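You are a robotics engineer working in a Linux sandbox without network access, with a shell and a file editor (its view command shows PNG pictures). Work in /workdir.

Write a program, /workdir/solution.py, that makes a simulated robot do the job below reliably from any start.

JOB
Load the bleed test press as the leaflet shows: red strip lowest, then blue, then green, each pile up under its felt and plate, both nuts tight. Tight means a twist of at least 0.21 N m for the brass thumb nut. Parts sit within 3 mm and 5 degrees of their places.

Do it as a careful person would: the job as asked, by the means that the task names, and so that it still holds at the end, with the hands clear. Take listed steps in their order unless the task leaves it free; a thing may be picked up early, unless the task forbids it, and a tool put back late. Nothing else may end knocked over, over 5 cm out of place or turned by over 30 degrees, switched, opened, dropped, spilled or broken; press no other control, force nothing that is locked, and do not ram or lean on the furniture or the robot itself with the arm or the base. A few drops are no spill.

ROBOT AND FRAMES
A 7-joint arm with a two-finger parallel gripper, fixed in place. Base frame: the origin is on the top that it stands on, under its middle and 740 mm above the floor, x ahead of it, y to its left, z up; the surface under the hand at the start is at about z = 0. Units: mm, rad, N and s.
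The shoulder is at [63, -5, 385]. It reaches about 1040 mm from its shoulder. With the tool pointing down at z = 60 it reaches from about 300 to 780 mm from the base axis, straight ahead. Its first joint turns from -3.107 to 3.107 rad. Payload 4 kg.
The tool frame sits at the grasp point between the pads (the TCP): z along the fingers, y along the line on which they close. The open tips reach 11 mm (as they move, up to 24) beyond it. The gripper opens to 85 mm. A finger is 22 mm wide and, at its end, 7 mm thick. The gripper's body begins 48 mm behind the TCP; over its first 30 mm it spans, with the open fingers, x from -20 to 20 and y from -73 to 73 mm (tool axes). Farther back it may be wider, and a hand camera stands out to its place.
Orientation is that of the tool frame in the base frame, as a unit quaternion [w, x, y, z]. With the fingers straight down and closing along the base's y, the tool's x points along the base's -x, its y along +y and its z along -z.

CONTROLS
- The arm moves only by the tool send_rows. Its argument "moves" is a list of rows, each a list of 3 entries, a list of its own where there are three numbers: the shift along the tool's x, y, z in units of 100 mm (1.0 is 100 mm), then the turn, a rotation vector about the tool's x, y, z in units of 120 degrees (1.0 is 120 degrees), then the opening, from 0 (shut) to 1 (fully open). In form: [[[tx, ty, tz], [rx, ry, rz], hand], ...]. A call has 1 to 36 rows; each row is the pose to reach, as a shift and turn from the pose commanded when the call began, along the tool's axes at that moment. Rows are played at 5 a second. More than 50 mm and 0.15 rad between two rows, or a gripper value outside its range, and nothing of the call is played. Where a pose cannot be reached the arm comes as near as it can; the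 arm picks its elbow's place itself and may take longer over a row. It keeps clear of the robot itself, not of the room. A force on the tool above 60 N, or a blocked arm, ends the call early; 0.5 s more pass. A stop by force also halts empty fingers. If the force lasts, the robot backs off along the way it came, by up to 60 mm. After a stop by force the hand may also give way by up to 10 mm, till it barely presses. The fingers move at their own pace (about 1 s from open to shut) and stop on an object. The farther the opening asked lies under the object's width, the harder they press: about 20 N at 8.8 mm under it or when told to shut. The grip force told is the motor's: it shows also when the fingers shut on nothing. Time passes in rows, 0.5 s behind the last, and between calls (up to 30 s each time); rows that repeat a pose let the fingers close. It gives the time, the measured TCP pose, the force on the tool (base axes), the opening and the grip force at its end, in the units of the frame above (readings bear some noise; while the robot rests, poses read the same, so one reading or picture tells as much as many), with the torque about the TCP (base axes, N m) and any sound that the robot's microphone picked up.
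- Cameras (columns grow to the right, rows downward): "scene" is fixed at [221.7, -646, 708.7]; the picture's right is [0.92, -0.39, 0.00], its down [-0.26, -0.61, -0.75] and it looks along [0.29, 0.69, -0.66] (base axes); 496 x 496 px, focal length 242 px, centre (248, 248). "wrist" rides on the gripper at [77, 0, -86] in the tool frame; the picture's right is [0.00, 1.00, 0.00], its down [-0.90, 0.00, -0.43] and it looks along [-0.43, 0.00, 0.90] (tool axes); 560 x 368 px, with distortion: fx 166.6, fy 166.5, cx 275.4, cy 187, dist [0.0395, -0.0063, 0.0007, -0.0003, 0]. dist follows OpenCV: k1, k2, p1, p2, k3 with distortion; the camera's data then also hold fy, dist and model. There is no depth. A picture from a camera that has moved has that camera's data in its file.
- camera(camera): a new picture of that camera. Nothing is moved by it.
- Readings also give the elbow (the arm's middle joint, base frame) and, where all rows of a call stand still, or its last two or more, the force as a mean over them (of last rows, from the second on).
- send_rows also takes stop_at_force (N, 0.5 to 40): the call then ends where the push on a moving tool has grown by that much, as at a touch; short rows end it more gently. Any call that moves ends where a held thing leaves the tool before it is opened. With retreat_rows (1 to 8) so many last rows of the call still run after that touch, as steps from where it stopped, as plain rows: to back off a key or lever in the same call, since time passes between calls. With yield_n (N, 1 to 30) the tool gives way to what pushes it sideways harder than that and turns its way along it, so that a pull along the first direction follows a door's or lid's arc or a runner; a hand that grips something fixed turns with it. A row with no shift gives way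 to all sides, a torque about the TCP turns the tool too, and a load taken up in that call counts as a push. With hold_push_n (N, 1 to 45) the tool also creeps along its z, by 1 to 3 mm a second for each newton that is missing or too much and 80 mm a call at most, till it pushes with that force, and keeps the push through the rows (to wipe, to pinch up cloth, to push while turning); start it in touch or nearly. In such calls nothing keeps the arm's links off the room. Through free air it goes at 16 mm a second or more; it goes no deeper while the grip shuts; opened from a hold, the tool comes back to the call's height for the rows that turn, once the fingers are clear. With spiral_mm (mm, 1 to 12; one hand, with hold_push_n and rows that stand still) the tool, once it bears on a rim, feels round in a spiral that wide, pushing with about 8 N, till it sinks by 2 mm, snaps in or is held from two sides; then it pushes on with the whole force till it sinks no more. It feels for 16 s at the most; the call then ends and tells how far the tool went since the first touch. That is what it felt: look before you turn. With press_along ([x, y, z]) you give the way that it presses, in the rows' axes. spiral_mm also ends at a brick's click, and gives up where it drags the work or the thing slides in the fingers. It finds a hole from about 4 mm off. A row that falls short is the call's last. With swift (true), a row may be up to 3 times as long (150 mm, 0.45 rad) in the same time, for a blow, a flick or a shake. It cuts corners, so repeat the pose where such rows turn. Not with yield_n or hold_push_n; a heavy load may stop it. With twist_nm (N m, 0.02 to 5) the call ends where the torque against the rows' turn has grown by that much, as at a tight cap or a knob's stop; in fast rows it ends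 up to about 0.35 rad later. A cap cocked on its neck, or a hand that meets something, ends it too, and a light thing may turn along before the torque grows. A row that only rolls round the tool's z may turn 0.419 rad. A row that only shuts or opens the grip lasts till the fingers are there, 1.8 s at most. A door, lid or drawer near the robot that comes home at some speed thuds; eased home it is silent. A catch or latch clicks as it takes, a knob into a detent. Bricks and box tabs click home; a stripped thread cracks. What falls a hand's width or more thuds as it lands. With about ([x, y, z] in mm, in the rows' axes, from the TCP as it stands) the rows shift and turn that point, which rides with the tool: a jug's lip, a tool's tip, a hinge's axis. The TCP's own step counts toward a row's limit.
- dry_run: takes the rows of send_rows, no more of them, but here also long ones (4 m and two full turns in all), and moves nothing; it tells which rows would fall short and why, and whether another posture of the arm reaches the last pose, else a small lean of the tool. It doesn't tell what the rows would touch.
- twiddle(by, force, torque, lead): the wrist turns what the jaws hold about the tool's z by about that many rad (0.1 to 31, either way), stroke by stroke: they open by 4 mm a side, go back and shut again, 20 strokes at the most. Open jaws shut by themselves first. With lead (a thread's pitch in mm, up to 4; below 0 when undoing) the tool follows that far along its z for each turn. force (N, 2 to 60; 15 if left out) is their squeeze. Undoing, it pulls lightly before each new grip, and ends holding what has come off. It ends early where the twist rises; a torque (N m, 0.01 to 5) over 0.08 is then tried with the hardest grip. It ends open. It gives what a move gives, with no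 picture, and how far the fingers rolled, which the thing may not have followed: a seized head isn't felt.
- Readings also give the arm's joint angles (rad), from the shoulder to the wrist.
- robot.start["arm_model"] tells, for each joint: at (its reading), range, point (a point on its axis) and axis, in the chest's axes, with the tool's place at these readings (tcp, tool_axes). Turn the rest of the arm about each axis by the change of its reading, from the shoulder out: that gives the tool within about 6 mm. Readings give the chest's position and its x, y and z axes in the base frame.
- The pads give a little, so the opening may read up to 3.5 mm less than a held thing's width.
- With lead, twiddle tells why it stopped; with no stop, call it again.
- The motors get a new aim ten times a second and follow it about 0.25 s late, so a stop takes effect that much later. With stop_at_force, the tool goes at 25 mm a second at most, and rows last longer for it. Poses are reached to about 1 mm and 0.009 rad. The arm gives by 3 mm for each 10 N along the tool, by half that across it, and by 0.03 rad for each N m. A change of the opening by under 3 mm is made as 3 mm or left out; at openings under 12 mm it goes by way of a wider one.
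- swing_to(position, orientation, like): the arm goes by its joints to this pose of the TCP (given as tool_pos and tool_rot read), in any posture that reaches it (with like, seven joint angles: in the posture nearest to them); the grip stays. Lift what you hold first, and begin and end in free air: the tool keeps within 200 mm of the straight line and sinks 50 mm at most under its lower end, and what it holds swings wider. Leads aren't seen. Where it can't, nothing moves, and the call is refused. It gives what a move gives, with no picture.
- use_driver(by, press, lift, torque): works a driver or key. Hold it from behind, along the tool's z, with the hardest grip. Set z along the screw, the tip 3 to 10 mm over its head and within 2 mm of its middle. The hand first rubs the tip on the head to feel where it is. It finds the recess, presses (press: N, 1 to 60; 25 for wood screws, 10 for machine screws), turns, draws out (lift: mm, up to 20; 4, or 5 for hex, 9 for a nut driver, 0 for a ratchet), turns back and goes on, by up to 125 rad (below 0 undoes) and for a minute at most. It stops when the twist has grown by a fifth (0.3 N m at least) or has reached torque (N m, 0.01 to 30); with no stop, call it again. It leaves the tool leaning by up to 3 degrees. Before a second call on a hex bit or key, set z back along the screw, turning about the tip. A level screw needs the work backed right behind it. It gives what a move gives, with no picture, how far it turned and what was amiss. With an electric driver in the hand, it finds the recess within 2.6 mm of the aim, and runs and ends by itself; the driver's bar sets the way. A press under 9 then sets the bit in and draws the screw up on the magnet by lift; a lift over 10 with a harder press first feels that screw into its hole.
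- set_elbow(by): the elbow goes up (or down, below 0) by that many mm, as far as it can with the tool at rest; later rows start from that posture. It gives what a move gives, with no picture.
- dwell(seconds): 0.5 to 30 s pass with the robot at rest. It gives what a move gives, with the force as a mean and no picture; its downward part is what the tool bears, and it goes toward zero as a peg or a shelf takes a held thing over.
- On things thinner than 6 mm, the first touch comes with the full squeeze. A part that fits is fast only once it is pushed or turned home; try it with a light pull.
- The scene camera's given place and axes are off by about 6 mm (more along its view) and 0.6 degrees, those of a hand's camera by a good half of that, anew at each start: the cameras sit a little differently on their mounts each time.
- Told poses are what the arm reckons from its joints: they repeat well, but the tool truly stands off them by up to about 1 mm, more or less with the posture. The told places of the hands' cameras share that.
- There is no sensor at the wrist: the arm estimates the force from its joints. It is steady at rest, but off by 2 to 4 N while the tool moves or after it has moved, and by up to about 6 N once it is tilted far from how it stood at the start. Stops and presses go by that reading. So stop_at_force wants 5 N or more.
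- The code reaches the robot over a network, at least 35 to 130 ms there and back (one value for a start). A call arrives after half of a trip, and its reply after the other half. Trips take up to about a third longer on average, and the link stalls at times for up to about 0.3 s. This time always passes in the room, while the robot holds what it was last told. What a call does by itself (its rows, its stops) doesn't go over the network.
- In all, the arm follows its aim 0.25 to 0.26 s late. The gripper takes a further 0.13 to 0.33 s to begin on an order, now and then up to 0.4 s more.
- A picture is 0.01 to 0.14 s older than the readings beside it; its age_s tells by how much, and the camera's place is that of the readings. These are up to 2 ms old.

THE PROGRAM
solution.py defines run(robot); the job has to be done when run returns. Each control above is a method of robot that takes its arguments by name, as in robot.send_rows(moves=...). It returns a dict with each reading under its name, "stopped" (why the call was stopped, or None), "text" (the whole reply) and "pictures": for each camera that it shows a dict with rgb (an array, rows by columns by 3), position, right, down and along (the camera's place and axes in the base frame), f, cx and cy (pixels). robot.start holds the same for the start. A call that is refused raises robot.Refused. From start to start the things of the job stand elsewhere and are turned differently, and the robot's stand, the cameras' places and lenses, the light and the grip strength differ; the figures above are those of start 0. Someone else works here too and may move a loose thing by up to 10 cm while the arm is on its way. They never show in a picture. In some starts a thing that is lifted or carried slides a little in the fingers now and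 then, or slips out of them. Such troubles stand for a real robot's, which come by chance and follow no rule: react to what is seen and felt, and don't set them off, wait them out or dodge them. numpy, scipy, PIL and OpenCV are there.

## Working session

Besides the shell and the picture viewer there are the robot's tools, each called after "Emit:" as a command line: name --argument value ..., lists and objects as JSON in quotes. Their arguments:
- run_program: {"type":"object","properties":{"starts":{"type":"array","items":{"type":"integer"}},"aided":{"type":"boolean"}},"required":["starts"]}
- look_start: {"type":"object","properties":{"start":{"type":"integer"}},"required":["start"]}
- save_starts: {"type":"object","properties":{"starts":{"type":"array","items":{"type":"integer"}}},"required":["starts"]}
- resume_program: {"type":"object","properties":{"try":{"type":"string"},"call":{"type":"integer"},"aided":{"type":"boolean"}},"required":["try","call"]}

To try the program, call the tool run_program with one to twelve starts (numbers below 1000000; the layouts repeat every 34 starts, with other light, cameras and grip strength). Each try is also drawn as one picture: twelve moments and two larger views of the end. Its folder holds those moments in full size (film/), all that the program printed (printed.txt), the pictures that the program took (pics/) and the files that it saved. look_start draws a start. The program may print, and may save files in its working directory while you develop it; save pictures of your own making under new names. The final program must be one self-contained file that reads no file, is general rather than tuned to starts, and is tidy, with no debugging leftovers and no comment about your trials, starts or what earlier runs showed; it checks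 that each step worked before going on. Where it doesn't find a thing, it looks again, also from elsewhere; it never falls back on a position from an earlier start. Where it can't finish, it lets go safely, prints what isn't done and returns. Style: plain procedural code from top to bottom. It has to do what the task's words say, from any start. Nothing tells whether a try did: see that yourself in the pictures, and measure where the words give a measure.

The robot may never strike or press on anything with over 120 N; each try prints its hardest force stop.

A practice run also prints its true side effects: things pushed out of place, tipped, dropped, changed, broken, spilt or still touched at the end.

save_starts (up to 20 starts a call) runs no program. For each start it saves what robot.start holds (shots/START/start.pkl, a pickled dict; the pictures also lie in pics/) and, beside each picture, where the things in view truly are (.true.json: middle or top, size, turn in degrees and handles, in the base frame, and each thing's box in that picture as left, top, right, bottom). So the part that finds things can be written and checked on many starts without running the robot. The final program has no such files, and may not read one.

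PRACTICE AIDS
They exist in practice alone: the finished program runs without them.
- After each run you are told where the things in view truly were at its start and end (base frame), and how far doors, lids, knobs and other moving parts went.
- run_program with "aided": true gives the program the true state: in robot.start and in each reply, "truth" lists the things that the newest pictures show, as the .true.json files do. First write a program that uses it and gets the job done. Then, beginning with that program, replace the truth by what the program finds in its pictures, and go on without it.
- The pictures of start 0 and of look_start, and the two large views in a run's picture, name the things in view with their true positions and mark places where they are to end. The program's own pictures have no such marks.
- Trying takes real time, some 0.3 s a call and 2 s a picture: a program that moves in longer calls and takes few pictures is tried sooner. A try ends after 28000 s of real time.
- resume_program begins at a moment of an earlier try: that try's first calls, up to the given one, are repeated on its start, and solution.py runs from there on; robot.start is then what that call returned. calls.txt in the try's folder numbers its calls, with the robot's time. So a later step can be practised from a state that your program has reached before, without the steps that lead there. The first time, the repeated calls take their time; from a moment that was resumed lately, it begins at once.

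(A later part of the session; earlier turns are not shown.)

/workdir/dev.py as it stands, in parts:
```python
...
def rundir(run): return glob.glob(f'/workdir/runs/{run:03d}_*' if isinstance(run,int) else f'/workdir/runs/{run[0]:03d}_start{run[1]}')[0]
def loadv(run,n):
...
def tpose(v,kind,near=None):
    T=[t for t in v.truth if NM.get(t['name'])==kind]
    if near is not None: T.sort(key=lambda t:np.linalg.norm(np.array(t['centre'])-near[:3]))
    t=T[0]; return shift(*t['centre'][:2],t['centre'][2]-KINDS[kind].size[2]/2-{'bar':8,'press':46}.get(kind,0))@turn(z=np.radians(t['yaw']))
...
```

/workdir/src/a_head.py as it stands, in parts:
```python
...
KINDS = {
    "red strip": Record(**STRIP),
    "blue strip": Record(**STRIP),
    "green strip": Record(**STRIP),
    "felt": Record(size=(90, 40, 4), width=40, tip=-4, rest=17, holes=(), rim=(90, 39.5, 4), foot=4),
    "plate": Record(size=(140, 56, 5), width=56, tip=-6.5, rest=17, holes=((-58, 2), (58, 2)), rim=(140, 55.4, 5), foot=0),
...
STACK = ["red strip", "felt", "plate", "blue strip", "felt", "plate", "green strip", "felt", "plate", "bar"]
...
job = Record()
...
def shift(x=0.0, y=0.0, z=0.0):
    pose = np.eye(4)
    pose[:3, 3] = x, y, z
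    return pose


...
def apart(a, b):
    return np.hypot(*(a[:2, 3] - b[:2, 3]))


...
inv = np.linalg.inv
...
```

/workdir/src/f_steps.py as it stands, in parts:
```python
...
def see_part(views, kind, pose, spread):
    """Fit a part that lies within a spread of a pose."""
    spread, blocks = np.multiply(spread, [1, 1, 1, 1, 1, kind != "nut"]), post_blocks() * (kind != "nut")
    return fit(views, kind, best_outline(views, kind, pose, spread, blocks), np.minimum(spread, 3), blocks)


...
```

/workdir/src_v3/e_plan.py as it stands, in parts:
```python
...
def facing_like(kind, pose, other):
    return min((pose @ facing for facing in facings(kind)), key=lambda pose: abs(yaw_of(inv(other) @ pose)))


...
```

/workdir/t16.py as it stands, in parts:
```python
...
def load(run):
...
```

```bash
cd /workdir && cat src/b_arm.py src/c_move.py src/d_see.py
```

```text
# ---------------------------------------------------------------- the arm and the room

def read_arm_model(start):
    model = start["arm_model"]
    chest = shift(*start["chest position"])
    chest[:3, :3] = np.transpose(start["chest axes"])
    tool = shift(*model["tcp"])
    tool[:3, :3] = Rotation.from_matrix(np.transpose(model["tool_axes"])).as_matrix()
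    axes = np.array(model["axis"]) @ chest[:3, :3].T
    return Record(at=np.array(model["at"]), limits=np.array(model["range"]), tool=chest @ tool,
                  points=carry(chest, np.array(model["point"])), axes=axes / np.linalg.norm(axes, axis=1)[:, None])


def forward(joints):
    """Tool poses, joint points and joint axes for rows of joint angles."""
    arm = job.arm
    pose = np.tile(np.eye(4), (len(joints), 1, 1))
    points, axes = [], []
    for point, axis, angle in zip(arm.points, arm.axes, (joints - arm.at).T):
        points.append(pose[:, :3, :3] @ point + pose[:, :3, 3])
        axes.append(pose[:, :3, :3] @ axis)
        link = np.tile(np.eye(4), (len(joints), 1, 1))
        link[:, :3, :3] = Rotation.from_rotvec(angle[:, None] * axis).as_matrix()
        link[:, :3, 3] = point - link[:, :3, :3] @ point
        pose = pose @ link
    return pose @ arm.tool, np.stack(points, 1), np.stack(axes, 1)


def inverse(poses, joints=None):
    """Joint angles for tool poses, and which are safely in reach.

    They follow on from the given angles; with none given, the elbow is up and the wrist untwisted.
    """
    low, high = (job.arm.limits + np.outer([0.1, 0.1, 0.1, 0.0, 0.1, 0.1, 0.2], [1, -1])).T
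    low[3], high[3] = 0.3, high[3] - 0.05
    pull, steps = np.zeros(7), 10
    if joints is None:
        wrist = poses[:, :3, 3] - 310 * poses[:, :3, 2] - job.arm.points[0]
        joints = np.tile([0.0, 0.6, 0.0, 1.7, 0.0, 0.7, 0.0], (len(poses), 1))
        joints[:, 0] = np.arctan2(wrist[:, 1], wrist[:, 0])
        joints[:, 6] = wrap(yaw_of(poses) - joints[:, 0])
        pull[[2, 4]], steps = (0.5, 0.15), 22
    for step in range(steps):
        joints = np.clip(joints, low, high)
        tool, points, axes = forward(joints)
        error = np.c_[(poses[:, :3, 3] - tool[:, :3, 3]) / 300,
                      Rotation.from_matrix(poses[:, :3, :3] @ np.swapaxes(tool[:, :3, :3], 1, 2)).as_rotvec()]
        gain = np.concatenate([np.cross(axes, tool[:, None, :3, 3] - points) / 300, axes], 2)
        drift = -pull * joints * (step < 14)
        error -= np.einsum("nij,ni->nj", gain, drift)
        damped = np.swapaxes(gain, 1, 2) @ gain + 0.003 * np.eye(6)
        change = drift + (gain @ np.linalg.solve(damped, error[..., None]))[..., 0]
        joints = joints + np.clip(change, -0.4, 0.4)
    return joints, np.linalg.norm(error, axis=1) < 0.003


def tip_reach(opening):
    """How far the finger tips stand out beyond the TCP."""
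    return np.interp(opening, [0, 12.5, 28.5, 40.6, 56.6, 68.2, 85], [24.1, 24.4, 23.8, 22.5, 19.7, 16.8, 10.9])


def hand_balls(opening):
    """The hand as balls (x, y, z, radius) in the tool frame."""
    tip, half = tip_reach(opening), opening / 2
    side = [(x, half + 3.5, tip - back, 4) for x in (-7, 0, 7) for back in (4, 13, 22, 31)]
    side += [(0, half + 14, tip - 48, 16), (0, half + 25, tip - 55, 14), (0, half / 2 + 43, -55, 16),
             (0, 57, -70, 17), (0, 20, -68, 20), (-46, 10, -100, 20), (58, 25, -175, 25)]
    middle = [(0, 0, -68, 20), (84, 0, -101, 24), (55, 0, -115, 20), (0, 0, -112, 41), (0, 0, -155, 47),
              (0, 0, -205, 47), (0, 0, -255, 47)]
    return np.vstack([side, np.array(side) * [1, -1, 1, 1], middle])


def load_balls(kind, grasp):
    """A held part as balls in the tool frame."""
    length, width, _ = KINDS[kind].size
    rim = [(x * (length / 2 - 3), y * (width / 2 - 3), 3) for x in np.linspace(-1, 1, 9) for y in (-1, 0, 1)]
    return np.c_[carry(inv(grasp), np.array(rim)), np.ones(len(rim))]


def block(pose, length, width, low, high):
    return pose @ shift(z=(low + high) / 2), np.array([length, width, high - low]) / 2


def fixed_blocks():
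    """The robot's stand and the leaflet."""
    blocks = [block(shift(20, 46), 206, 348, 68, 102), block(shift(60), 90, 90, 100, 430),
              block(shift(-47, 167), 60, 60, 100, 1500)]
    blocks += [block(turn(z=k * np.pi / 6), 212, 58, 0, 70) for k in range(6)]
    if job.leaflet is not None:
        blocks.append(block(job.leaflet @ turn(x=-LEAFLET_LEAN) @ shift(y=60), 460, 130, 0, 305))
    return blocks


def post_blocks():
    return [block(job.press @ shift(x), 9, 9, 0, POST_TOP) for x in (-POST_X, POST_X)]


def press_blocks():
    """The press with what lies in it."""
    if job.press is None:
        return []
    nuts = [block(job.press @ shift(x), 28, 28, 0, POST_TOP + 2) for x in job.nutted]
    rib = [block(job.press, 58, 14, 0, job.level + 16)] if job.stacked == len(STACK) else []
    return [block(job.press, 160, 85, 0, 12), block(job.press, 144, 56, 0, job.level - 19)] + post_blocks() + nuts + rib


def part_block(kind, pose, margin=0.0):
    length, width, height = KINDS[kind].size
    return block(pose, length + 2 * margin, width + 2 * margin, 0, height + 16 * (kind == "bar"))


def loose_blocks(part):
    """The other parts that still lie about and, for a part that lies lower than they, the boards."""
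    return [part_block(other.kind, other.pose) for other in job.parts if other is not part] + job.boards * bool(part.pose[2, 3] < 5)


def gaps(centres, radii, blocks):
    """For each row of balls, the least distance to the blocks."""
    least = np.full(len(centres), np.inf)
    for pose, half in blocks:
        out = np.abs(carry(inv(pose), centres)) - half
        distance = np.linalg.norm(np.maximum(out, 0), axis=-1) + np.minimum(out.max(-1), 0)
        least = np.minimum(least, (distance - radii).min(-1))
    return least


def clearance(joints, balls, blocks):
    """For each posture, the least distance of the arm, the hand and its load from the room."""
    tool, points, _ = forward(joints)
    links = [points[:, a] + part * (points[:, b] - points[:, a])
             for a, b, parts in ((1, 3, (0.4, 0.6, 0.8)), (3, 5, (0, 0.25, 0.5, 0.75, 1))) for part in parts]
    return np.minimum(gaps(np.stack(links, 1), 48, blocks), gaps(carry(tool, balls[:, :3]), balls[:, 3], blocks))


def rate_paths(paths, *pairs):
    """A cost for each path of tool poses (infinite where it can't be taken) and the posture at its start.

    Each pair gives balls in the tool frame and the blocks of which they have to keep clear.
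    """
    paths = np.array(paths)
    first, able = inverse(paths[:, 0])
    joints, least, strain = first, np.full(len(paths), np.inf), np.zeros(len(paths))
    for k in range(paths.shape[1]):
        following, reached = inverse(paths[:, k], joints)
        able &= reached
        between = np.linspace(joints, following, 4)[1:, able].reshape(-1, 7)
        for balls, blocks in pairs if able.any() else ():
            least[able] = np.minimum(least[able], clearance(between, balls, blocks).reshape(3, -1).min(0))
        joints = following
        strain = np.maximum(strain, np.abs(joints[:, [2, 4, 6]]) ** 2 @ [3.0, 1.0, 1.0]
                            + 40 * np.maximum(0.6 - joints[:, 3], 0) + 60 * np.maximum(joints[:, 3] - 2.4, 0))
    return np.where(able & (least > 1.5), strain + 1.5 * np.maximum(12 - least, 0), np.inf), first


# ---------------------------------------------------------------- moving

def note(reply):
    """Keep the readings of a reply; tell whether its call ran to the end."""
    job.tool = shift(*reply["tool_pos"])
    job.tool[:3, :3] = Rotation.from_quat(np.roll(reply["tool_rot"], -1)).as_matrix()
    job.joints = np.array(reply["joint angles"])
    job.opening = reply["opening"]
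    return not reply["stopped"]


def play(sixes, **options):
    rows = [[list(six[:3] / 100), list(six[3:] / np.radians(120)), job.jaws / 85] for six in sixes]
    return note(job.robot.send_rows(moves=rows, **options))


def set_jaws(opening):
    job.jaws = min(opening, 85)
    play(np.zeros((3, 6)))


def move(*poses, step=30, **options):
    """Go in straight lines through tool poses; tell whether the last was reached."""
    sixes = [np.zeros(6)]
    for pose in poses:
        six = six_of(inv(job.tool) @ pose)
        change = six - sixes[-1]
        count = max(np.linalg.norm(change[:3]) / step, np.linalg.norm(change[3:]) / 0.1, 1)
        sixes += list(np.linspace(sixes[-1], six, int(np.ceil(count)) + 1)[1:])
    if len(sixes) > 37:
        return move(*poses, step=1.3 * step, **options)
    return play(sixes[1:], **options) and distance(job.tool, poses[-1]) < 5


def feel_to(pose, step, force):
    """Go gently down to a tool pose; tell whether it was reached. A touch counts when it comes twice at one place."""
    left, opening = np.inf, job.opening
    for extra in (0, 3, 3, 3):
        if extra:
            move(shift(z=2) @ job.tool)
        if move(pose, step=step, stop_at_force=force + extra):
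            return True
        before, left = left, distance(job.tool, pose)
        if left > before - 1.2 or job.opening < opening - 3:
            break
    return False


def settle(pose, within=0.3):
    """Work off what the arm has fallen short of a pose."""
    for _ in range(4):
        error = six_of(inv(job.tool) @ pose)
        if apart(job.tool, pose) + 30 * np.linalg.norm(error[3:]) < within + 0.1 and abs(error[2]) < 0.7:
            return
        move(pose)


def rise(height=TRAVEL_Z + 25):
    if job.tool[2, 3] < height:
        move(shift(z=height - job.tool[2, 3]) @ job.tool)


def travel(pose, joints=None, load=NO_LOAD):
    """Swing through free air to a tool pose, by way of a higher one where the direct swing comes too near to something."""
    balls = np.vstack([hand_balls(job.opening), load])
    blocks = fixed_blocks() + press_blocks() + [block(shift(), 4000, 4000, 0, 70)]
    if joints is None:
        (joints,), (able,) = inverse(pose[None])
        if not able or clearance(joints[None], balls, blocks)[0] < 5:
            return False
    halfway = (job.joints + joints) / 2
    vias = np.repeat(forward(halfway[None])[0], 6, 0)
    middle = (job.tool[:3, 3] + pose[:3, 3]) / 2
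    inward = [*(job.centre[:2] - middle[:2]), 0]
    vias[:, :3, 3] = [middle + np.multiply(part, inward) + [0, 0, up] for up in (20, 90, 180) for part in (0, 0.6)]
    routes = [[]] + [[(via, posture)] for via, posture, able in zip(vias, *inverse(vias, np.tile(halfway, (6, 1)))) if able]
    enough = min(20, clearance(np.array([job.joints, joints]), balls, blocks).min() - 2)

    def room(route):
        postures = np.array([job.joints] + [posture for _, posture in route] + [joints])
        return min(enough, clearance(np.linspace(postures[:-1], postures[1:], 24).reshape(-1, 7), balls, blocks).min())

    for target, posture in max(routes, key=room) + [(pose, joints)]:
        quaternion = np.roll(Rotation.from_matrix(target[:3, :3]).as_quat(), 1)
        try:
            done = note(job.robot.swing_to(position=list(target[:3, 3]), orientation=list(quaternion), like=list(posture)))
        except job.robot.Refused:
            done = move(target)
        if not done:
            return False
    return distance(job.tool, pose) < 8


# ---------------------------------------------------------------- pictures

def seat_of(picture):
    pose = shift(*picture["position"])
    pose[:3, :3] = Rotation.from_matrix(np.c_[picture["right"], picture["down"], picture["along"]]).as_matrix()
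    return pose


def as_view(picture, on_hand):
    """A picture with its camera, its colours scaled to the table's. The hand's camera goes by the tool's pose."""
    rgb = picture["rgb"][..., :3].astype(np.float32)
    light = rgb.sum(-1)
    rgb /= np.median(rgb[light >= np.median(light)], axis=0)
    return Record(rgb=rgb, on_hand=on_hand, pose=job.tool if on_hand else seat_of(picture),
                  opening=job.opening if on_hand else None, centre=np.array([picture["cx"], picture["cy"]]),
                  focal=np.array([picture["f"], picture.get("fy", picture["f"])]), dist=picture.get("dist", np.zeros(5)))


def look(camera="wrist"):
    return as_view(job.robot.camera(camera=camera)["pictures"][camera], camera == "wrist")


def camera_pose(view):
    return view.pose @ job.eye if view.on_hand else view.pose


def project(view, points):
    local = carry(inv(camera_pose(view)), points)
    x, y = np.moveaxis(np.clip(local[..., :2] / np.maximum(local[..., 2:], 1e-3), -2.5, 2.5), -1, 0)
    k1, k2, p1, p2, k3 = view.dist
    r2 = x * x + y * y
    gain = 1 + r2 * (k1 + r2 * (k2 + r2 * k3))
    bent = [x * gain + 2 * p1 * x * y + p2 * (r2 + 2 * x * x), y * gain + p1 * (r2 + 2 * y * y) + 2 * p2 * x * y]
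    return np.stack(bent, -1) * view.focal + view.centre


def in_sight(view, points, blocks=()):
    """Which points the picture shows, with neither the fingers nor the blocks in front."""
    pixels = project(view, points)
    seen = np.all((pixels > 4) & (pixels < np.array(view.rgb.shape[1::-1]) - 5), -1)
    if view.opening is not None:
        tip, half = tip_reach(view.opening), min(view.opening / 2, 28)
        front, left, right, palm = project(view, carry(view.pose, np.array(
            [(14, 0, tip), (-11, 1 - half, tip), (-11, half - 1, tip), (20, 0, -56)])))
        across, down = np.moveaxis(pixels, -1, 0)
        seen &= (down < front[1]) | (down < palm[1]) & (across > left[0]) & (across < right[0])
    for pose, half in blocks:
        start = carry(inv(pose), camera_pose(view)[None, :3, 3])
        way = carry(inv(pose), points) - start + 1e-9
        one, other = (-half - start) / way, (half - start) / way
        seen &= np.maximum(np.minimum(one, other).max(-1), 0) > np.minimum(np.maximum(one, other).min(-1), 1)
    return seen


def sample(image, pixels):
    pixels = pixels.astype(np.float32)
    return cv2.remap(image, pixels[..., 0], pixels[..., 1], cv2.INTER_LINEAR, borderMode=cv2.BORDER_REPLICATE)


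def ramp(value, low, high):
    return np.clip((value - low) / (high - low), 0, 1)


def likeness(kind, rgb):
    """How well colours suit a kind of thing, from 0 to 1."""
    light = rgb.mean(-1)
    red, green, blue = np.moveaxis(rgb / (3 * light[..., None] + 0.1), -1, 0)
    if kind == "red strip":
        return ramp(red - np.maximum(green, blue), 0.04, 0.14)
    if kind == "green strip":
        return ramp(green - np.maximum(red, blue), 0.015, 0.06)
    if kind in ("blue strip", "bar"):
        return ramp(blue - np.maximum(red, green), 0.04, 0.09)
    if kind == "nut":
        return ramp(np.minimum(red, green) - blue, 0.04, 0.11)
    if kind == "plate":
        return ramp(green - red, 0.012, 0.026) * ramp(blue - green, 0.06, 0.04) * ramp(light, 0.4, 0.55)
    if kind == "fingers":
        return ramp(light, 0.8, 0.5)
    return ramp(light, 0.55, 0.8) * ramp(np.abs(green - red), 0.03, 0.018) * ramp(np.abs(blue - red), 0.08, 0.05)


# ---------------------------------------------------------------- finding things roughly

def from_above(views, kind, centre, span, height, blocks):
    """Maps, in 2 mm cells of a level plane, of the likeness to a kind and of the direction of edges."""
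    steps = np.arange(-span, span + 1, 2.0)
    points = np.stack(np.broadcast_arrays(centre[0] + steps, centre[1] + steps[:, None], height), -1)
    weight = 1e-3
    total = weight * np.reshape([likeness(kind, np.ones(3)), 0, 0], (3, 1, 1))  # what no view shows counts as bare table
    for view in views:
        rgb = sample(view.rgb, project(view, points))
        seen = in_sight(view, points[::3, ::3], blocks).astype(np.float32)
        seen = cv2.resize(seen, rgb.shape[:2]) / np.sum((points - camera_pose(view)[:3, 3]) ** 2, -1) * 1e6
        dx, dy = (cv2.Sobel(rgb, -1, *order) / 8 for order in ((1, 0), (0, 1)))
        xx, yy, xy = (cv2.GaussianBlur((a * b).sum(-1), (0, 0), 0.8) for a, b in ((dx, dx), (dy, dy), (dx, dy)))
        energy = xx + yy + 0.001
        total = total + seen * np.array([likeness(kind, rgb), (xx - yy) / energy, 2 * xy / energy])
        weight = weight + seen
    return points, (total / weight).astype(np.float32)


def match(maps, kind, yaw):
    """How well a thing at this yaw suits each cell: its colour inside, none of it around, and edges on its outline."""
    length, width = KINDS[kind].rim[:2]
    steps = np.arange(-(length // 4 + 12), length // 4 + 13) * 2.0
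    u = np.abs(steps * np.cos(yaw) + steps[:, None] * np.sin(yaw))
    v = np.abs(steps[:, None] * np.cos(yaw) - steps * np.sin(yaw))
    out = np.hypot(u, v) - length / 2 if kind == "nut" else np.maximum(u - length / 2, v - width / 2)
    inside, around = out < -1, (out > 1) & (out < 8)
    colour = inside / inside.sum() - around / around.sum() * (kind != "press")
    colour = cv2.filter2D(maps[0], -1, colour)
    if kind == "nut":
        return colour
    outline = 0
    for a, b, _ in [KINDS[kind].rim] + [PRESS_MARK] * (kind == "press"):
        outline = outline + 1.5 * ramp(np.abs(u - a / 2), 3, 0) * (v < b / 2) - ramp(np.abs(v - b / 2), 3, 0) * (u < a / 2)
    edges = cv2.filter2D(np.cos(2 * yaw) * maps[1] + np.sin(2 * yaw) * maps[2], -1, outline / np.abs(outline).sum())
    return edges * (0.5 + 0.5 * colour) if kind == "press" else colour * (0.6 + 0.4 * edges)


def spot(views, kind, centre, span, underside, blocks=(), count=1):
    """The best places for a kind of thing around a centre, as (score, pose)."""
    length, width, height = KINDS[kind].size
    points, maps = from_above(views, kind, centre, span + length // 2 + 10, underside + height, blocks)
    yaws = [0.0] if kind == "nut" else np.radians(np.arange(0, 180, 4))
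    scores = np.array([match(maps, kind, yaw) for yaw in yaws])
    best = np.where(np.linalg.norm(points[..., :2] - centre[:2], axis=-1) <= span, scores.max(0), -1)
    found = []
    for _ in range(count):
        cell = np.unravel_index(np.argmax(best), best.shape)
        pose = shift(*points[cell][:2], underside) @ turn(z=yaws[np.argmax(scores[:, cell[0], cell[1]])])
        found.append((best[cell], pose))
        local = np.abs(carry(inv(pose), points))
        best[(local[..., 0] < 0.9 * length) & (local[..., 1] < 0.9 * width)] = -1
    return found
```

```bash
cd /workdir && cat src/d_tfit.py src/e_plan.py src/z_debug.py; cat dev.py rel.py t22.py t24.py mkres.py nuts.py
```

```text
# ---------------------------------------------------------------- measuring things closely
# An outline is a table of points and their directions; it runs clockwise round a thing, seen from above.

def line(start, end, count, margin=0.08):
    way = np.subtract(end, start)
    return np.array([np.r_[start + part * way, way / np.linalg.norm(way)] for part in np.linspace(margin, 1 - margin, count)])


def rectangle(length, width, z):
    corners = [(x * length / 2, y * width / 2, z) for x, y in ((-1, 1), (1, 1), (1, -1), (-1, -1), (-1, 1))]
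    return np.vstack([line(start, end, count) for start, end, count in zip(corners, corners[1:], (12, 8, 12, 8))])


def circle(x, z, radius, count, sense=1):
    angles = np.arange(count) * 2 * np.pi / count
    return np.array([(x + radius * c, radius * s, z, sense * s, -sense * c, 0) for c, s in zip(np.cos(angles), np.sin(angles))])


def finger_outline():
    """The edges of the fully open finger tips, in the tool frame."""
    front, rear, inner, outer, tip = FINGER
    corners = [(rear, inner, tip - 32), (rear, inner, tip), (front, inner, tip), (front, outer, tip), (front, outer, tip - 10)]
    one = np.vstack([line(start, end, count, 0.25) for start, end, count in zip(corners, corners[1:], (6, 5, 6, 3))])
    return np.vstack([one, one * [1, -1, 1, -1, 1, -1]])


def outline(kind, camera):
    """A thing's rim as seen from a point of its frame, and the holes or drawn lines within it."""
    if kind == "fingers":
        return finger_outline(), []
    spec = KINDS[kind]
    if kind == "press":
        return rectangle(*spec.rim), [rectangle(*PRESS_MARK)] * (not job.stacked)
    rows, lower = (circle(0, z, length / 2, 24) if kind == "nut" else rectangle(length, width, z)
                   for length, width, z in (spec.rim, (*spec.size[:2], spec.foot)))
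    facing = np.cross(rows[:, 3:], camera - rows[:, :3])[:, 2] > 0
    rows[facing] = lower[facing]
    return rows, [circle(x, z, 4.4, 10, -1) for x, z in spec.holes]


def edges_in(view, kind, pose, blocks):
    """The points of a thing's outline that a view shows, with their outward normals in the picture."""
    rim, within = outline(kind, (inv(pose) @ camera_pose(view))[:3, 3])
    rows = np.vstack([rim] + within)
    points = carry(pose, rows[:, :3])
    seen = in_sight(view, points, blocks)
    along = project(view, carry(pose, rows[:, :3] + 0.1 * rows[:, 3:])) - project(view, points)
    across = along[:, ::-1] * [1, -1] / (np.linalg.norm(along, axis=1)[:, None] + 1e-9)
    sides = np.round(np.arctan2(rows[:, 4], rows[:, 3]) / (np.pi / 2)) % 4
    return Record(view=view, kind=kind, points=rows[seen, :3], across=across[seen], sides=sides[seen],
                  on_rim=(np.arange(len(rows)) < len(rim))[seen])


def seek_edges(edges, pose, reach):
    """Near each point of an outline, note the pixel of the clearest edge, best one at which the thing's colour ends."""
    pixels, across = project(edges.view, carry(pose, edges.points)), edges.across
    offsets = np.arange(-reach - 2.5, reach + 2.6, 0.25)
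    normal = pixels[:, None] + offsets[:, None] * across[:, None]
    profile = np.mean([sample(edges.view.rgb, normal + k * (across[:, ::-1] * [1, -1])[:, None]) for k in (-1.5, -0.5, 0.5, 1.5)], 0)
    step = 4 * np.linalg.norm(gaussian_filter1d(profile, 2.4, axis=1, order=1), axis=-1)
    ridge = 16 * gaussian_filter1d(profile.mean(-1), 3, axis=1, order=2)
    strength = np.where(edges.on_rim[:, None] | (edges.kind != "press"), step, ridge)
    alike = likeness(edges.kind, profile)
    ending = np.maximum(alike[:, 2:-18] - alike[:, 18:-2], 0) * (edges.kind != "press")
    before, at, after = strength[:, 9:-11], strength[:, 10:-10], strength[:, 11:-9]
    peaks = (at >= before) & (at >= after) & (at > 0.012)
    best = np.arange(len(at)), np.argmax(peaks * at * (0.4 + ending), 1)
    between = 0.125 * (before - after)[best] / np.minimum((before - 2 * at + after)[best], -1e-9)
    edges.found, edges.coloured = peaks[best], alike[:, :8].max(1) > 0.2
    edges.pixels = pixels + ((offsets[10:-10][best[1]] + between) * edges.found)[:, None] * across


def misfit(edges, pose):
    off = np.sum((project(edges.view, carry(pose, edges.points)) - edges.pixels) * edges.across, 1)
    return np.where(edges.found, off, 2.0)


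def fit(views, kind, pose, slack, blocks=(), reaches=(3, 2, 1.5), fingers=None):
    """Fit a thing's outline to the edges in the views.

    slack is how far each of its three shifts and three turns (degrees) may be off. With a view of the fingers,
    the hand camera's seat is fitted as well. share is the part of the ends, or of the sides, that lies on edges;
    merit is less than that where a side lacks the thing's colour.
    """
    scale = np.r_[slack, np.array([4, 4, 6, 0.3, 0.3, 0.3]) * (fingers is not None)] * np.tile(DEGREES, 2)
    free, values, eye = scale > 0, np.zeros(12), job.eye
    for reach in reaches:
        outlines = [edges_in(view, kind, pose @ nudge(values[:6]), blocks) for view in views]
        outlines = [edges for edges in outlines if len(edges.points)]
        for edges in outlines:
            seek_edges(edges, pose @ nudge(values[:6]), reach)
        if sum(edges.found.sum() for edges in outlines) < 8:
            return Record(pose=pose, share=0.0, merit=0.0)
        hand = [] if fingers is None else [edges_in(fingers, "fingers", np.eye(4), ())] * 4
        for edges in hand:
            seek_edges(edges, np.eye(4), reach)

        def errors(guess):
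            values[free] = guess * scale[free]
            job.eye = eye @ nudge(values[6:])
            now = pose @ nudge(values[:6])
            return np.concatenate([misfit(edges, now) for edges in outlines] + [misfit(edges, np.eye(4)) for edges in hand])

        def cost(guess):
            error = errors(guess) / 0.55
            return np.r_[np.sign(error) * np.sqrt(np.log1p(error ** 2)), guess]

        error = errors(least_squares(cost, values[free] / scale[free]).x)
    sides, on_rim, coloured = (np.concatenate([getattr(edges, name) for edges in outlines]) for name in ("sides", "on_rim", "coloured"))
    close = np.abs(error[:len(sides)]) < 0.9
    share = min(close[sides % 2 == k].sum() / max(np.sum(sides % 2 == k), 4) for k in (0, 1))
    colour = min([1.0] + [1.5 * coloured[group].mean() for group in ((sides == k) & on_rim for k in range(4)) if group.sum() > 3])
    return Record(pose=pose @ nudge(values[:6]), share=share, merit=share * colour)


def best_outline(views, kind, pose, spread, blocks=()):
    """Of many poses spread about a given one, close in on that whose outline lies best on the views' edges."""
    outlines = [edges for edges in (edges_in(view, kind, pose, blocks) for view in views) if len(edges.points)]
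    if not outlines:
        return pose
    random = np.random.default_rng(0)
    sixes = random.normal(size=(3000, 6)) * spread * DEGREES
    for blur in (1.6, 1.4, 1.2, 1.0, 0.8, 0.8):
        poses, score = pose @ nudge(sixes), -1.2 * np.log1p(np.sum((sixes / (spread * DEGREES + 1e-9)) ** 2, 1) / 2)
        for edges in outlines:
            soft = cv2.GaussianBlur(edges.view.rgb, (0, 0), blur)
            alike = cv2.GaussianBlur(likeness(kind, edges.view.rgb), (0, 0), blur)
            pixels, step = project(edges.view, carry(poses, edges.points)), blur * edges.across
            slope = np.linalg.norm(sample(soft, pixels + step / 2) - sample(soft, pixels - step / 2), axis=-1)
            ending = sample(alike, pixels - step) - sample(alike, pixels + step)
            score = score + (slope / (slope + 0.04) + 0.8 * ending) @ (1.0 + 0.5 * (edges.sides % 2))
        best = sixes[np.argsort(-score)[:25]]
        scatter = random.normal(size=(800, 25)) @ (best - best.mean(0)) / 8 + random.normal(size=(800, 6)) * spread * DEGREES * (blur - 0.7) / 3
        sixes = np.vstack([best, np.repeat(best, 32, 0) + scatter])
    return pose @ nudge(best[0])


def find_leaflet(views):
    """The foot of the leaflet: it leans back beside the press, in the plane that shows its drawings."""
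    along, up = np.arange(-450, 451, 6.0), np.arange(6, 190, 6.0)[:, None]
    sheet = np.stack(np.broadcast_arrays(along, 0, up), -1)
    lights = [cv2.GaussianBlur(np.minimum(view.rgb.mean(-1), 1.3), (0, 0), 1.2) for view in views]

    def contrast(light, seen):
        mean = cv2.GaussianBlur(light * seen, (0, 0), 4) / (cv2.GaussianBlur(seen, (0, 0), 4) + 1e-6)
        return np.float32(np.tanh(6 * (light - mean)) * seen)

    ink = np.any([(np.abs(along - x) < width / 2) & (np.abs(up - z) < height / 2) for x, z, width, height in DRAWINGS], 0)
    pattern = contrast(1.0 - 0.3 * ink, np.ones(ink.shape))[:, np.abs(along) < 210]

    def best_along(foot):
        points = carry(foot @ turn(x=-LEAFLET_LEAN), sheet)
        seen = np.array([in_sight(view, points) for view in views], float)
        light = np.sum(seen * [sample(light, project(view, points)) for view, light in zip(views, lights)], 0)
        scores = cv2.matchTemplate(contrast(light / (seen.sum(0) + 1e-6), seen.max(0)), pattern, cv2.TM_CCORR)[0]
        return scores.max(), foot @ shift(6 * (np.argmax(scores) - len(scores) // 2))

    feet = [job.press @ turn(z=side) @ shift(y=y) @ turn(z=np.radians(yaw))
            for side in (0, np.pi) for y in range(120, 321, 10) for yaw in range(-15, 16, 5)]
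    foot = max(map(best_along, feet), key=lambda found: found[0])[1]
    feet = [foot @ shift(y=y) @ turn(z=np.radians(yaw)) for y in range(-9, 10, 3) for yaw in range(-4, 5)]
    return max(map(best_along, feet), key=lambda found: found[0])[1]


# ---------------------------------------------------------------- planning a part's way
# A grasp is the tool's pose in the frame of the part that it holds.

def grasp_on(part, lean, along):
    """A grasp as deep as the part's bed allows: one that lies on another part is taken no deeper than its underside."""
    spec, underside = KINDS[part.kind], part.pose[2, 3]
    tip = max(spec.tip, -1 - underside if underside < 19.5 else 0.8) + 10 * abs(np.sin(lean))
    return shift(along, 0, tip) @ turn(y=lean) @ DOWN @ shift(z=-tip_reach(spec.width))


def centred(grasp):
    """A grasp without the shift and the turns that the jaws take out."""
    return shift(grasp[0, 3], 0, grasp[2, 3]) @ turn(y=np.arctan2(-grasp[0, 2], -grasp[2, 2])) @ DOWN


def tip_height(kind, grasp):
    """How high the lowest corner of the finger tips is over the held part's underside."""
    reach = tip_reach(KINDS[kind].width)
    return carry(grasp, np.array([(-10, 0, reach), (10, 0, reach)]))[:, 2].min()


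def facings(kind):
    """The turns that leave a part the same."""
    count = 12 if kind == "nut" else 2
    return [turn(z=2 * np.pi * k / count) for k in range(count)]


def facing_like(kind, pose, other):
    return min((pose @ facing for facing in facings(kind)), key=lambda pose: abs(yaw_of(inv(other) @ pose)))


def pick_path(pose, grasp, sidestep):
    """From the height of travel down to a part, with a step along it where something overhangs."""
    aside = pose @ shift(sidestep, 0, 22)
    return [shift(z=max(TRAVEL_Z - aside[2, 3], 25)) @ aside @ grasp, shift(z=14) @ aside @ grasp,
            pose @ shift(z=22) @ grasp, pose @ grasp]


def away_from_leaflet():
    """The side of the press, as a sign along its y, that is free."""
    return -np.sign((inv(job.press) @ job.leaflet)[1, 3])


def place_path(pose, grasp):
    """From beside the press, where the camera sees both it and the held part, to the part's place."""
    above = shift(z=TRAVEL_Z - pose[2, 3]) @ pose @ grasp
    return [shift(*BESIDE * away_from_leaflet() * job.press[:3, 1]) @ above, above, pose @ grasp]


def plan_place(kind, seat, grasp):
    seats = [seat, seat @ HALF_TURN]
    paths = [place_path(job.press @ seat, grasp) for seat in seats]
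    costs, joints = rate_paths(paths, (hand_balls(KINDS[kind].width + 10), fixed_blocks() + press_blocks()))
    best = np.argmin(costs)
    return Record(cost=costs[best], path=paths[best], joints=joints[best], seat=seats[best])


def plan_pick(part, grasp):
    at_press = apart(part.pose, job.press) < 135
    options = [(facing, sidestep) for facing in facings(part.kind) for sidestep in (0, 20, -20, 40, -40, 70, -70)
               if not (at_press and sidestep)]
    paths = [pick_path(part.pose @ facing, grasp, sidestep) for facing, sidestep in options]
    hand = hand_balls(KINDS[part.kind].width + 16)
    costs, joints = rate_paths(paths, (hand, fixed_blocks() + press_blocks() + loose_blocks(part)),
                               (hand[hand[:, 3] > 10], [block(shift(), 4000, 4000, -100, 0)]),
                               (load_balls(part.kind, grasp), fixed_blocks() + post_blocks() * (not at_press)))
    costs += [abs(sidestep) / 20 for _, sidestep in options]
    best = np.argmin(costs)
    facing, sidestep = options[best]
    return Record(cost=costs[best], path=paths[best], joints=joints[best], facing=facing, sidestep=sidestep, grasp=grasp)


def plan_move(part, seat):
    """The way to take a part so that it can go to its seat, leaning the hand no more than the arm needs."""
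    alongs = {"plate": (0, 15, -15, 30, -30), "bar": (0, 12, -12), "nut": (0,)}.get(part.kind, (0, 12, -12, 24, -24))
    holds = sorted((0.6 * abs(lean) + 0.4 * abs(along), lean, along) for lean in range(-44, 45, 4) for along in alongs)
    best = Record(cost=np.inf)
    for effort, lean, along in holds:
        if effort > best.cost - 3:
            break
        plan = plan_pick(part, grasp_on(part, np.radians(lean), along))
        plan.cost += effort
        if plan.cost < best.cost:
            plan.cost += plan_place(part.kind, seat, plan.grasp).cost
            best = min(best, plan, key=lambda plan: plan.cost)
    return best


# ======================= DEBUG (development builds only)
import pickle, time, inspect, traceback
np.set_printoptions(precision=1, suppress=True, linewidth=200)
DBG = Record(views=[], t=0, truth=[], reply=None, events=[], log=open('log.txt', 'w'), rng=None)
NM = {'red carpet strip': 'red strip', 'blue carpet strip': 'blue strip', 'green carpet strip': 'green strip', 'white felt pad': 'felt', 'clear press plate': 'plate', 'blue pressure bar': 'bar', 'brass thumb nut': 'nut', 'bleed test press': 'press'}
def fp(p): return '(%.1f %.1f %.1f y%.1f t%.1f)' % (*p[:3, 3], np.degrees(yaw_of(p)), np.degrees(np.arccos(min(1, abs(p[2, 2])))))
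def near(kind, pose):
    if kind not in KINDS: return ''
    c = (pose @ shift(z=KINDS[kind].size[2] / 2))[:3, 3]
    T = [t for t in DBG.truth if NM.get(t['name']) == kind]
    if not T: return ''
    t = min(T, key=lambda t: np.linalg.norm(t['centre'] - c))
    d = pose[:3, :3].T @ (c - t['centre'])
    return 'err[%.1f %.1f z%.1f y%.1f] tilt %s' % (d[0], d[1], c[2] - t['centre'][2] + {'bar': 8, 'press': 46}.get(kind, 0), 0 if kind == 'nut' else np.degrees(wrap(yaw_of(pose) - np.radians(t['yaw']), np.pi)), t['tilt'])
def say(*a): print('%6.1f' % DBG.t, *a, flush=True, file=DBG.log)
def by(n=2): return inspect.stack()[n].function
_note = note
def note(reply):
    DBG.t = reply['t']; DBG.reply = reply; r = _note(reply)
    if reply['stopped'] and 'torque asked' not in reply['stopped'] or 'out of reach' in reply['text']: say('  STOP', str(reply['stopped'])[:60], fp(job.tool), 'F', reply['ft_force'], 'T', reply['ft_torque'][2], 'op', reply['opening'], 'REACH' * ('out of reach' in reply['text']), [f.function for f in inspect.stack()[3:5]])
    if 'fingers rolled' in reply['text']: say('  TW', reply['text'].split('fingers rolled')[-1][:22].replace('\n', ' '), 'ASKED' * ('torque asked' in (reply['stopped'] or '')), 'th %.0f' % np.degrees(wrap(yaw_of(job.press) - yaw_of(job.tool), np.pi)))
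    for k in reply:
        if 'sound' in k or 'heard' in k: say('  SOUND', reply[k])
    return r
def look(camera='wrist'):
    r = job.robot.camera(camera=camera); pic = r['pictures'][camera]; DBG.truth = r.get('truth', [])
    rec = dict(pic=pic, opening=job.opening if camera == 'wrist' else None, tool=job.tool, truth=DBG.truth, t=DBG.t, by=[f.function for f in inspect.stack()[1:7]], job={k: v for k, v in vars(job).items() if k != 'robot'})
    rec['pic'] = dict(pic, rgb=cv2.imencode('.png', pic['rgb'])[1])
    pickle.dump(rec, open('v%03d.pkl' % len(DBG.views), 'wb')); DBG.views.append(1)
    v = as_view(pic, camera == 'wrist'); v.n = len(DBG.views) - 1
    return v
_fit = fit
def fit(views, kind, pose, *a, **k):
    r = _fit(views, kind, pose, *a, **k)
    who = [f.function for f in inspect.stack()[1:4] if f.function not in ('see_part', 'see_press', '<listcomp>')][0]
    if who != 'search_near' or r.merit > 0.25: say('  fit', who, kind, 'v', getattr(views[-1], 'n', '?'), fp(r.pose), 's%.2f m%.2f' % (r.share, r.merit), near(kind, r.pose))
    return r
def wrapf(name, report):
    f = globals()[name]
    def g(*a, **k):
        r = f(*a, **k); report(r, *a, **k); return r
    globals()[name] = g
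wrapf('spot', lambda r, views, kind, centre, span, *a: span > 200 and say('  spot', kind, ' '.join('%.2f(%d,%d)' % (s, *p[:2, 3]) for s, p in r)))
wrapf('plan_move', lambda r, part, seat: say('PLAN', part.kind, 'NONE' if r.cost == np.inf else 'cost %.0f lean %.0f along %.0f side %d' % (r.cost, np.degrees(np.arcsin(-r.grasp[0, 2])), (r.grasp @ shift(z=22))[0, 3], r.sidestep), fp(part.pose)))
wrapf('travel', lambda r, pose, joints=None, *a: (not r or joints is not None and np.abs(joints - job.joints).max() > 0.15) and say('  TRAVEL', r, fp(pose), 'want', joints, 'got', job.joints))
wrapf('measure_hold', lambda r, view, part: say('  hold', fp(job.tool @ inv(part.grasp)), near(part.kind, job.tool @ inv(part.grasp)), 'tip %.1f op %.1f' % (tip_height(part.kind, part.grasp), job.opening)))
wrapf('find_leaflet', lambda r, views: say('  leaflet', fp(r @ shift(y=96)), [(t['centre'], t['yaw']) for t in DBG.truth if t['name'] == 'leaflet'], 'eye', job.eye[:3, 3]))
wrapf('tighten', lambda r, x, tw: say('NUT', x, tw, r, 'q', job.joints, nut_truth(x) if DBG.truth else ''))
wrapf('work_down', lambda r, part, place, h, *a: (r is None or apart(r, place) > 0.1) and say('WORK', h, None if r is None else (inv(place) @ r)[:2, 3]))
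wrapf('pick_up', lambda r, part, seat: say('PICK', part.kind, r, 'op', job.opening, 'grip', DBG.reply['grip_force'], 'tip %.1f' % tip_height(part.kind, part.grasp) if r else ''))
wrapf('put_in', lambda r, part, seat: say('PUT', part.kind, r))
wrapf('lies_right', lambda r, part, seat: r or say('ASKEW', part.kind))
wrapf('find_again', lambda r, part, views: (say('FOUND', part.kind, fp(part.pose), near(part.kind, part.pose)), DBG.events.append('%s@%d' % (part.kind, DBG.t))))
wrapf('survey_press', lambda r: say('SURVEY', fp(job.press), near('press', job.press)))
wrapf('askew_top', lambda r, views, w: r is not None and say('TOP ASKEW', fp(r.pose)))
def nut_truth(x):
    look(); p = (job.press @ shift(x))[:2, 3]
    return [(t['centre'][2], t['yaw']) for t in DBG.truth if 'nut' in t['name'] and np.linalg.norm(t['centre'][:2] - p) < 9], [t['yaw'] for t in DBG.truth if t['name'] == 'bleed test press']
_run = run
def run(robot):
    DBG.rng = np.random.default_rng(int(abs(robot.start['tool_pos'][0] * 10 + robot.start['pictures']['wrist']['rgb'].sum())))
    try:
        _run(robot)
    except Exception: print(traceback.format_exc()[-700:])
    print('t=%d' % DBG.t, *DBG.events)
import sys,time,os,glob,pickle
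os.environ['OMP_NUM_THREADS']='1'
exec(''.join(open(f).read() for f in sorted(glob.glob('/workdir/src/[a-y]_*.py'))))
from kin0 import truth
np.set_printoptions(precision=2,suppress=True,linewidth=200)
NM={'red carpet strip':'red strip','blue carpet strip':'blue strip','green carpet strip':'green strip','white felt pad':'felt','clear press plate':'plate','blue pressure bar':'bar','brass thumb nut':'nut','bleed test press':'press'}
PT=lambda t:shift(*t['centre'][:2],t['foot_top_z'][0])@turn(z=np.radians(t['yaw']))
def rundir(run): return glob.glob(f'/workdir/runs/{run:03d}_*' if isinstance(run,int) else f'/workdir/runs/{run[0]:03d}_start{run[1]}')[0]
def loadv(run,n):
    r=pickle.load(open(rundir(run)+f'/v{n:03d}.pkl','rb'))
    if r['pic']['rgb'].ndim<3: r['pic']['rgb']=cv2.imdecode(r['pic']['rgb'],-1)
    for k,v in r['job'].items(): setattr(job,k,v)
    job.tool=r['tool']
    if r['opening'] is not None: job.opening=r['opening']
    if np.linalg.norm(job.eye[:3,3])<40: job.eye=EYES.get(rundir(run),shift(76.8,0,-85.8)@turn(y=np.radians(-25.48))@turn(z=np.pi/2))
    v=as_view(r['pic'],r['opening'] is not None); v.raw=r['pic']['rgb'][...,:3]; v.truth=r['truth']; v.by=r['by']; v.t=r['t']; v.n=n
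    return v
def crop(v,kind,pose,S=6,marks=True,pad=14,extra=None):
    L,W,H=KINDS[kind].size
    box=np.array([(x*L/2,y*W/2,z) for x in(-1,1) for y in (-1,1) for z in (0,H)])
    px=project(v,carry(pose,box)); lo=np.maximum(px.min(0)-pad,0).astype(int); hi=np.minimum(px.max(0)+pad,v.raw.shape[1::-1]).astype(int)
    im=cv2.resize(np.ascontiguousarray(v.raw[lo[1]:hi[1],lo[0]:hi[0]]),None,fx=S,fy=S,interpolation=cv2.INTER_CUBIC)
    if marks:
        pts=edges_in(v,kind,pose,()).points if extra is None else extra
        for p in project(v,carry(pose,pts)):
            cv2.circle(im,tuple(((p-lo+0.5)*S).astype(int)),1,(255,255,0),-1)
    cv2.putText(im,str(v.n),(2,12),0,0.45,(255,255,255),1)
    return im
def sheet(ims,out,cols=2):
    h=max(i.shape[0] for i in ims);w=max(i.shape[1] for i in ims)
    rows=-(-len(ims)//cols);M=np.zeros((rows*h,cols*w,3),np.uint8)
    for k,i in enumerate(ims): M[k//cols*h:k//cols*h+i.shape[0],k%cols*w:k%cols*w+i.shape[1]]=i
    cv2.imwrite(out,M[...,::-1])
def tpose(v,kind,near=None):
    T=[t for t in v.truth if NM.get(t['name'])==kind]
    if near is not None: T.sort(key=lambda t:np.linalg.norm(np.array(t['centre'])-near[:3]))
    t=T[0]; return shift(*t['centre'][:2],t['centre'][2]-KINDS[kind].size[2]/2-{'bar':8,'press':46}.get(kind,0))@turn(z=np.radians(t['yaw']))
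EYES=pickle.load(open('/workdir/eyes.pkl','rb')) if os.path.exists('/workdir/eyes.pkl') else {}
# rel.py RUN [starts]: in-press parts' true offsets from the press, at each change
from dev import *
run=int(sys.argv[1]); starts=list(map(int,sys.argv[2:])) or sorted(int(d.split('start')[1]) for d in glob.glob(f'runs/{run:03d}_*'))
for s in starts:
    P=None; last={}; out=[]; P0=None
    for n in range(len(glob.glob(rundir((run,s))+'/v*.pkl'))):
        r=pickle.load(open(rundir((run,s))+f'/v{n:03d}.pkl','rb')); T=r['truth']
        pr=[t for t in T if t['name']=='bleed test press']
        if not pr: continue
        P=shift(*pr[0]['centre'][:2])@turn(z=np.radians(pr[0]['yaw']))
        if P0 is None: P0=P
        d=six_of(inv(P0)@P)/DEGREES
        if np.hypot(*d[:2])>2.1 or abs(d[5])>1.5: out.append('[v%d t%d PRESS %.0f %.0f y%.0f]'%(n,r['t'],d[0],d[1],d[5])); P0=P
        for t in T:
            k=NM.get(t['name'])
            if k and ('strip' in k or k=='felt'):
                o=(inv(P)@np.r_[t['centre'],1])[:3]
                if np.hypot(*o[:2])<40 and o[2]<90:
                    key=(k[:4],round((o[2]-20)/20)); y=wrap(t['yaw']-pr[0]['yaw'],180)
                    if key not in last or np.hypot(*(o[:2]-last[key][:2]))>1.5:
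                        last[key]=o; out.append('%s%d v%d(%.0f %.0f y%.0f)%s'%(key[0],o[2],n,o[0],o[1],y,'!' if np.hypot(*o[:2])>2.4 else ''))
    print(s,' '.join(out))
from dev import *
import re
run=int(sys.argv[1])
for d in sorted(glob.glob(f'runs/{run:03d}_*')):
    s=int(d.split('start')[1]); out=[]
    for l in open(d+'/log.txt'):
        m=re.search(r'fit lies_right (.*) v (\d+) \((\S+) (\S+) (\S+) y(\S+) t.*\) s(\S+) m(\S+)',l)
        if not m: continue
        v=loadv((run,s),int(m[2]))
        try: P=tpose(v,'press'); T=tpose(v,m[1],np.array([float(m[3]),float(m[4]),float(m[5])+2]))
        except: continue
        P=facing_like('press',P,job.press)
        o=(inv(P)@T)[:2,3]; e=(inv(job.press)@[float(m[3]),float(m[4]),0,1])[:2]
        sx=np.sign((inv(job.press)@job.tool)[0,0])
        out.append('%s T(%4.1f %4.1f) E(%4.1f %4.1f)'%(m[1][0],o[0]*sx,o[1],e[0]*sx,e[1]))
    print('%2d'%s,' | '.join(out))
from dev import *
import multiprocessing as mp
def work(a):
    run,s=a; out=[]
    for n in range(len(glob.glob(rundir((run,s))+'/v*.pkl'))):
        r=pickle.load(open(rundir((run,s))+f'/v{n:03d}.pkl','rb'))
        if r['by'][0]!='put_in' or not r['truth']: continue
        v=loadv((run,s),n); part=job.held
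        if not hasattr(part,'grasp'): continue
        kind=part.kind; pose=job.tool@inv(part.grasp)
        try: T=tpose(v,kind,pose[:3,3])
        except: continue
        if distance(T,pose)>20: continue
        err=lambda p:(inv(pose)@p)[:3,3]-(inv(pose)@T)[:3,3]
        res=[np.r_[err(pose)[[0,2]],0]]
        KINDS['felt'].foot=2
        for sp,sl in (((0,0,3,1,4,0),(0.3,0.4,2,1,3,0.4)),((0,0,3,1,4,0),(0.6,0.4,2,1,3,0.4)),((1.2,0,3,1,4,0),(0.6,0.4,2,1,3,0.4)),((5, 0, 4, 3, 6, 0), (3, 0.4, 3, 3, 4, 0.4))):
            f = fit([v], kind, best_outline([v], kind, pose, sp), sl)
            res.append(np.r_[err(f.pose)[[0,2]],f.share])
        out.append((run,s,n,kind,res))
    return out
if __name__=='__main__':
    A=[(int(d[5:8]),int(d.split('start')[1])) for d in sorted(glob.glob('runs/02[1]_*')+glob.glob('runs/019_*'))]
    R=sum(mp.Pool(2).map(work,A),[]); pickle.dump(R,open('hold.pkl','wb'))
    for k in ('strip','felt','plate','bar','nut'):
        Q=[r for r in R if k in r[3]]; X=np.array([r[4] for r in Q])
        X=np.concatenate([X,(X[:,:1]+X[:,-1:])/2],1)
        print(k,len(Q),'\n mean',X[...,0].mean(0),'sd',X[...,0].std(0),'max',np.abs(X[...,0]).max(0),'\n   z mean',X[...,1].mean(0),'sd',X[...,1].std(0),'share',X[...,2].mean(0),X[...,2].min(0))
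# mkres.py RUN START VIEW codefile : builds solution.py that resumes with the job state of that view; prints the call number
import sys,pickle,base64,glob,zlib
run,start,n=map(int,sys.argv[1:4]); d=f'/workdir/runs/{run:03d}_start{start}'
r=pickle.load(open(d+f'/v{n:03d}.pkl','rb'))
calls=[l.split() for l in open(d+'/calls.txt')]
cams=[int(c[0]) for c in calls if c[3]=='camera']
k=cams[n]-1
while calls[k-1][3]=='camera': k-=1
src=''.join(open(f).read() for f in sorted(glob.glob('/workdir/src/[a-z]_*.py')))
src+='\nimport base64\nSTATE=pickle.loads(base64.b64decode(%r))\n'%base64.b64encode(pickle.dumps(r['job'])).decode()
src+='''
def run(robot):
    vars(job).update(STATE); job.robot = robot; note(robot.start); DBG.rng = np.random.default_rng(0)
    try: experiment()
    except Exception: print(traceback.format_exc()[-900:])
    print('t=%d' % DBG.t, *DBG.events)
'''+open(sys.argv[4]).read()
open('/workdir/solution.py','w').write(src)
print('try',f'{run:03d}_start{start}','call',k,r['by'],r['t'])
from dev import *
run=int(sys.argv[1])
for s in map(int,sys.argv[2:]):
    print('==',s)
    for n in range(len(glob.glob(rundir((run,s))+'/v*.pkl'))):
        r=pickle.load(open(rundir((run,s))+f'/v{n:03d}.pkl','rb')); T=r['truth']
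        pr=[t for t in T if t['name']=='bleed test press']
        if not pr or not r['job']['nutted']: continue
        P=shift(*pr[0]['centre'][:2])@turn(z=np.radians(pr[0]['yaw']))
        N=sorted([(round((inv(P)@np.r_[t['centre'],1])[0]),t['centre'][2],t['yaw'],t['tilt']) for t in T if 'nut' in t['name'] and t['centre'][2]>50 and t['centre'][2]<115])
        B=[(t['centre'][2],t['tilt']) for t in T if 'bar' in t['name']]
        print(n,r['t'],r['by'][0][:9],r['by'][2][:8],pr[0]['centre'][:2],pr[0]['yaw'],N,B,{k:round(float(v),1) for k,v in r['job']['nutted'].items()})
```

```bash
cd /workdir && nproc && cat > t26.py <<'EOF'
# locate / lies_right bias for felts as a function of foot
from dev import *
import multiprocessing as mp
def work(a):
    run,s=a; out=[]
    for n in range(len(glob.glob(rundir((run,s))+'/v*.pkl'))):
        r=pickle.load(open(rundir((run,s))+f'/v{n:03d}.pkl','rb'))
        if r['by'][0] not in('locate','lies_right') or not r['truth']: continue
        v=loadv((run,s),n)
        if STACK[min(job.stacked,9)]!='felt': continue
        try: T=tpose(v,'felt',(job.tool@shift(z=25))[:3,3]*[1,1,0]+[0,0,20 if r['by'][0]=='locate' else job.level])
        except: continue
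        if apart(T,job.tool)>60: continue
        T=facing_like('felt',T,job.tool); T[2,3]=17 if r['by'][0]=='locate' else job.level
        res=[]
        for foot in (4,2.5,1):
            KINDS['felt'].foot=foot
            f=see_part([v],'felt',T@shift(0.5,0.5),(2,2,0,0,0,3))
            res.append(np.r_[(inv(T)@f.pose)[:2,3],f.merit])
        out.append((run,s,n,r['by'][0],job.tool[2,3],res))
    return out
if __name__=='__main__':
    A=[(int(d[5:8]),int(d.split('start')[1])) for d in sorted(glob.glob('runs/021_*'))]
    R=sum(mp.Pool(2).map(work,A),[])
    for name,Q in (('high',[r for r in R if r[3]=='locate' and r[4]>90]),('low',[r for r in R if r[3]=='locate' and r[4]<=90]),('lies',[r for r in R if r[3]=='lies_right'])):
        X=np.array([r[5] for r in Q]); print(name,len(Q),'x mean',X[...,0].mean(0),'sd',X[...,0].std(0),'y sd',X[...,1].std(0),'merit',X[...,2].mean(0),X[...,2].min(0))
EOF
time python3 t26.py
```

```text
2
high 41 x mean [0.54 0.41 0.28] sd [0.68 0.72 0.74] y sd [1.08 1.14 1.12] merit [0.91 0.91 0.91] [0. 0. 0.]
low 37 x mean [0.83 0.67 0.38] sd [0.9  0.58 0.53] y sd [0.75 0.69 0.68] merit [0.92 0.93 0.92] [0.42 0.   0.  ]
lies 38 x mean [0.38 0.24 0.08] sd [0.41 0.41 0.42] y sd [0.97 0.97 0.97] merit [0.91 0.91 0.91] [0.62 0.62 0.62]
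real	0m20.566s
user	0m36.161s
sys	0m3.434s
```

```bash
cd /workdir && grep -h "fit follow_press" runs/021_start{8,11,12}/log.txt | awk '{print}' | grep -E "s0\.[0-3]" ; ls runs
```

```text
 410.7   fit follow_press press v 43 (520.4 250.4 0.0 y0.1 t0.0) s0.00 m0.00 err[0.4 0.4 z0.0 y0.1] tilt 0
 280.2   fit follow_press press v 32 (430.4 249.5 0.0 y-0.1 t0.0) s0.25 m0.25 err[0.4 -0.5 z0.0 y-0.1] tilt 0
 361.7   fit follow_press press v 43 (429.9 249.5 0.0 y0.1 t0.0) s0.25 m0.25 err[-0.1 -0.5 z0.0 y0.1] tilt 0
 419.0   fit follow_press press v 43 (191.2 -544.4 0.0 y135.1 t0.0) s0.00 m0.00 err[-0.4 0.2 z0.0 y0.1] tilt 0
 511.4   fit follow_press press v 54 (191.2 -544.5 0.0 y135.1 t0.0) s0.00 m0.00 err[-0.5 0.2 z0.0 y0.1] tilt 0
002_start1
004_start0
005_start0
006_start0
007_start0
008_start0
009_start0
010_start0
011_start0
012_start0
013_start0
014_start0
015_start0
016_start1
016_start2
016_start3
016_start4
017_start1
017_start10
017_start12
017_start18
017_start2
017_start3
017_start4
017_start5
017_start6
017_start7
017_start8
017_start9
018_start1
018_start3
018_start4
018_start9
019_start1
019_start3
019_start4
019_start9
020_start9
021_start10
021_start11
021_start12
021_start13
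021_start14
021_start18
021_start2
021_start4
021_start5
021_start6
021_start7
021_start8
022_start11
023_start11
024_start11
```

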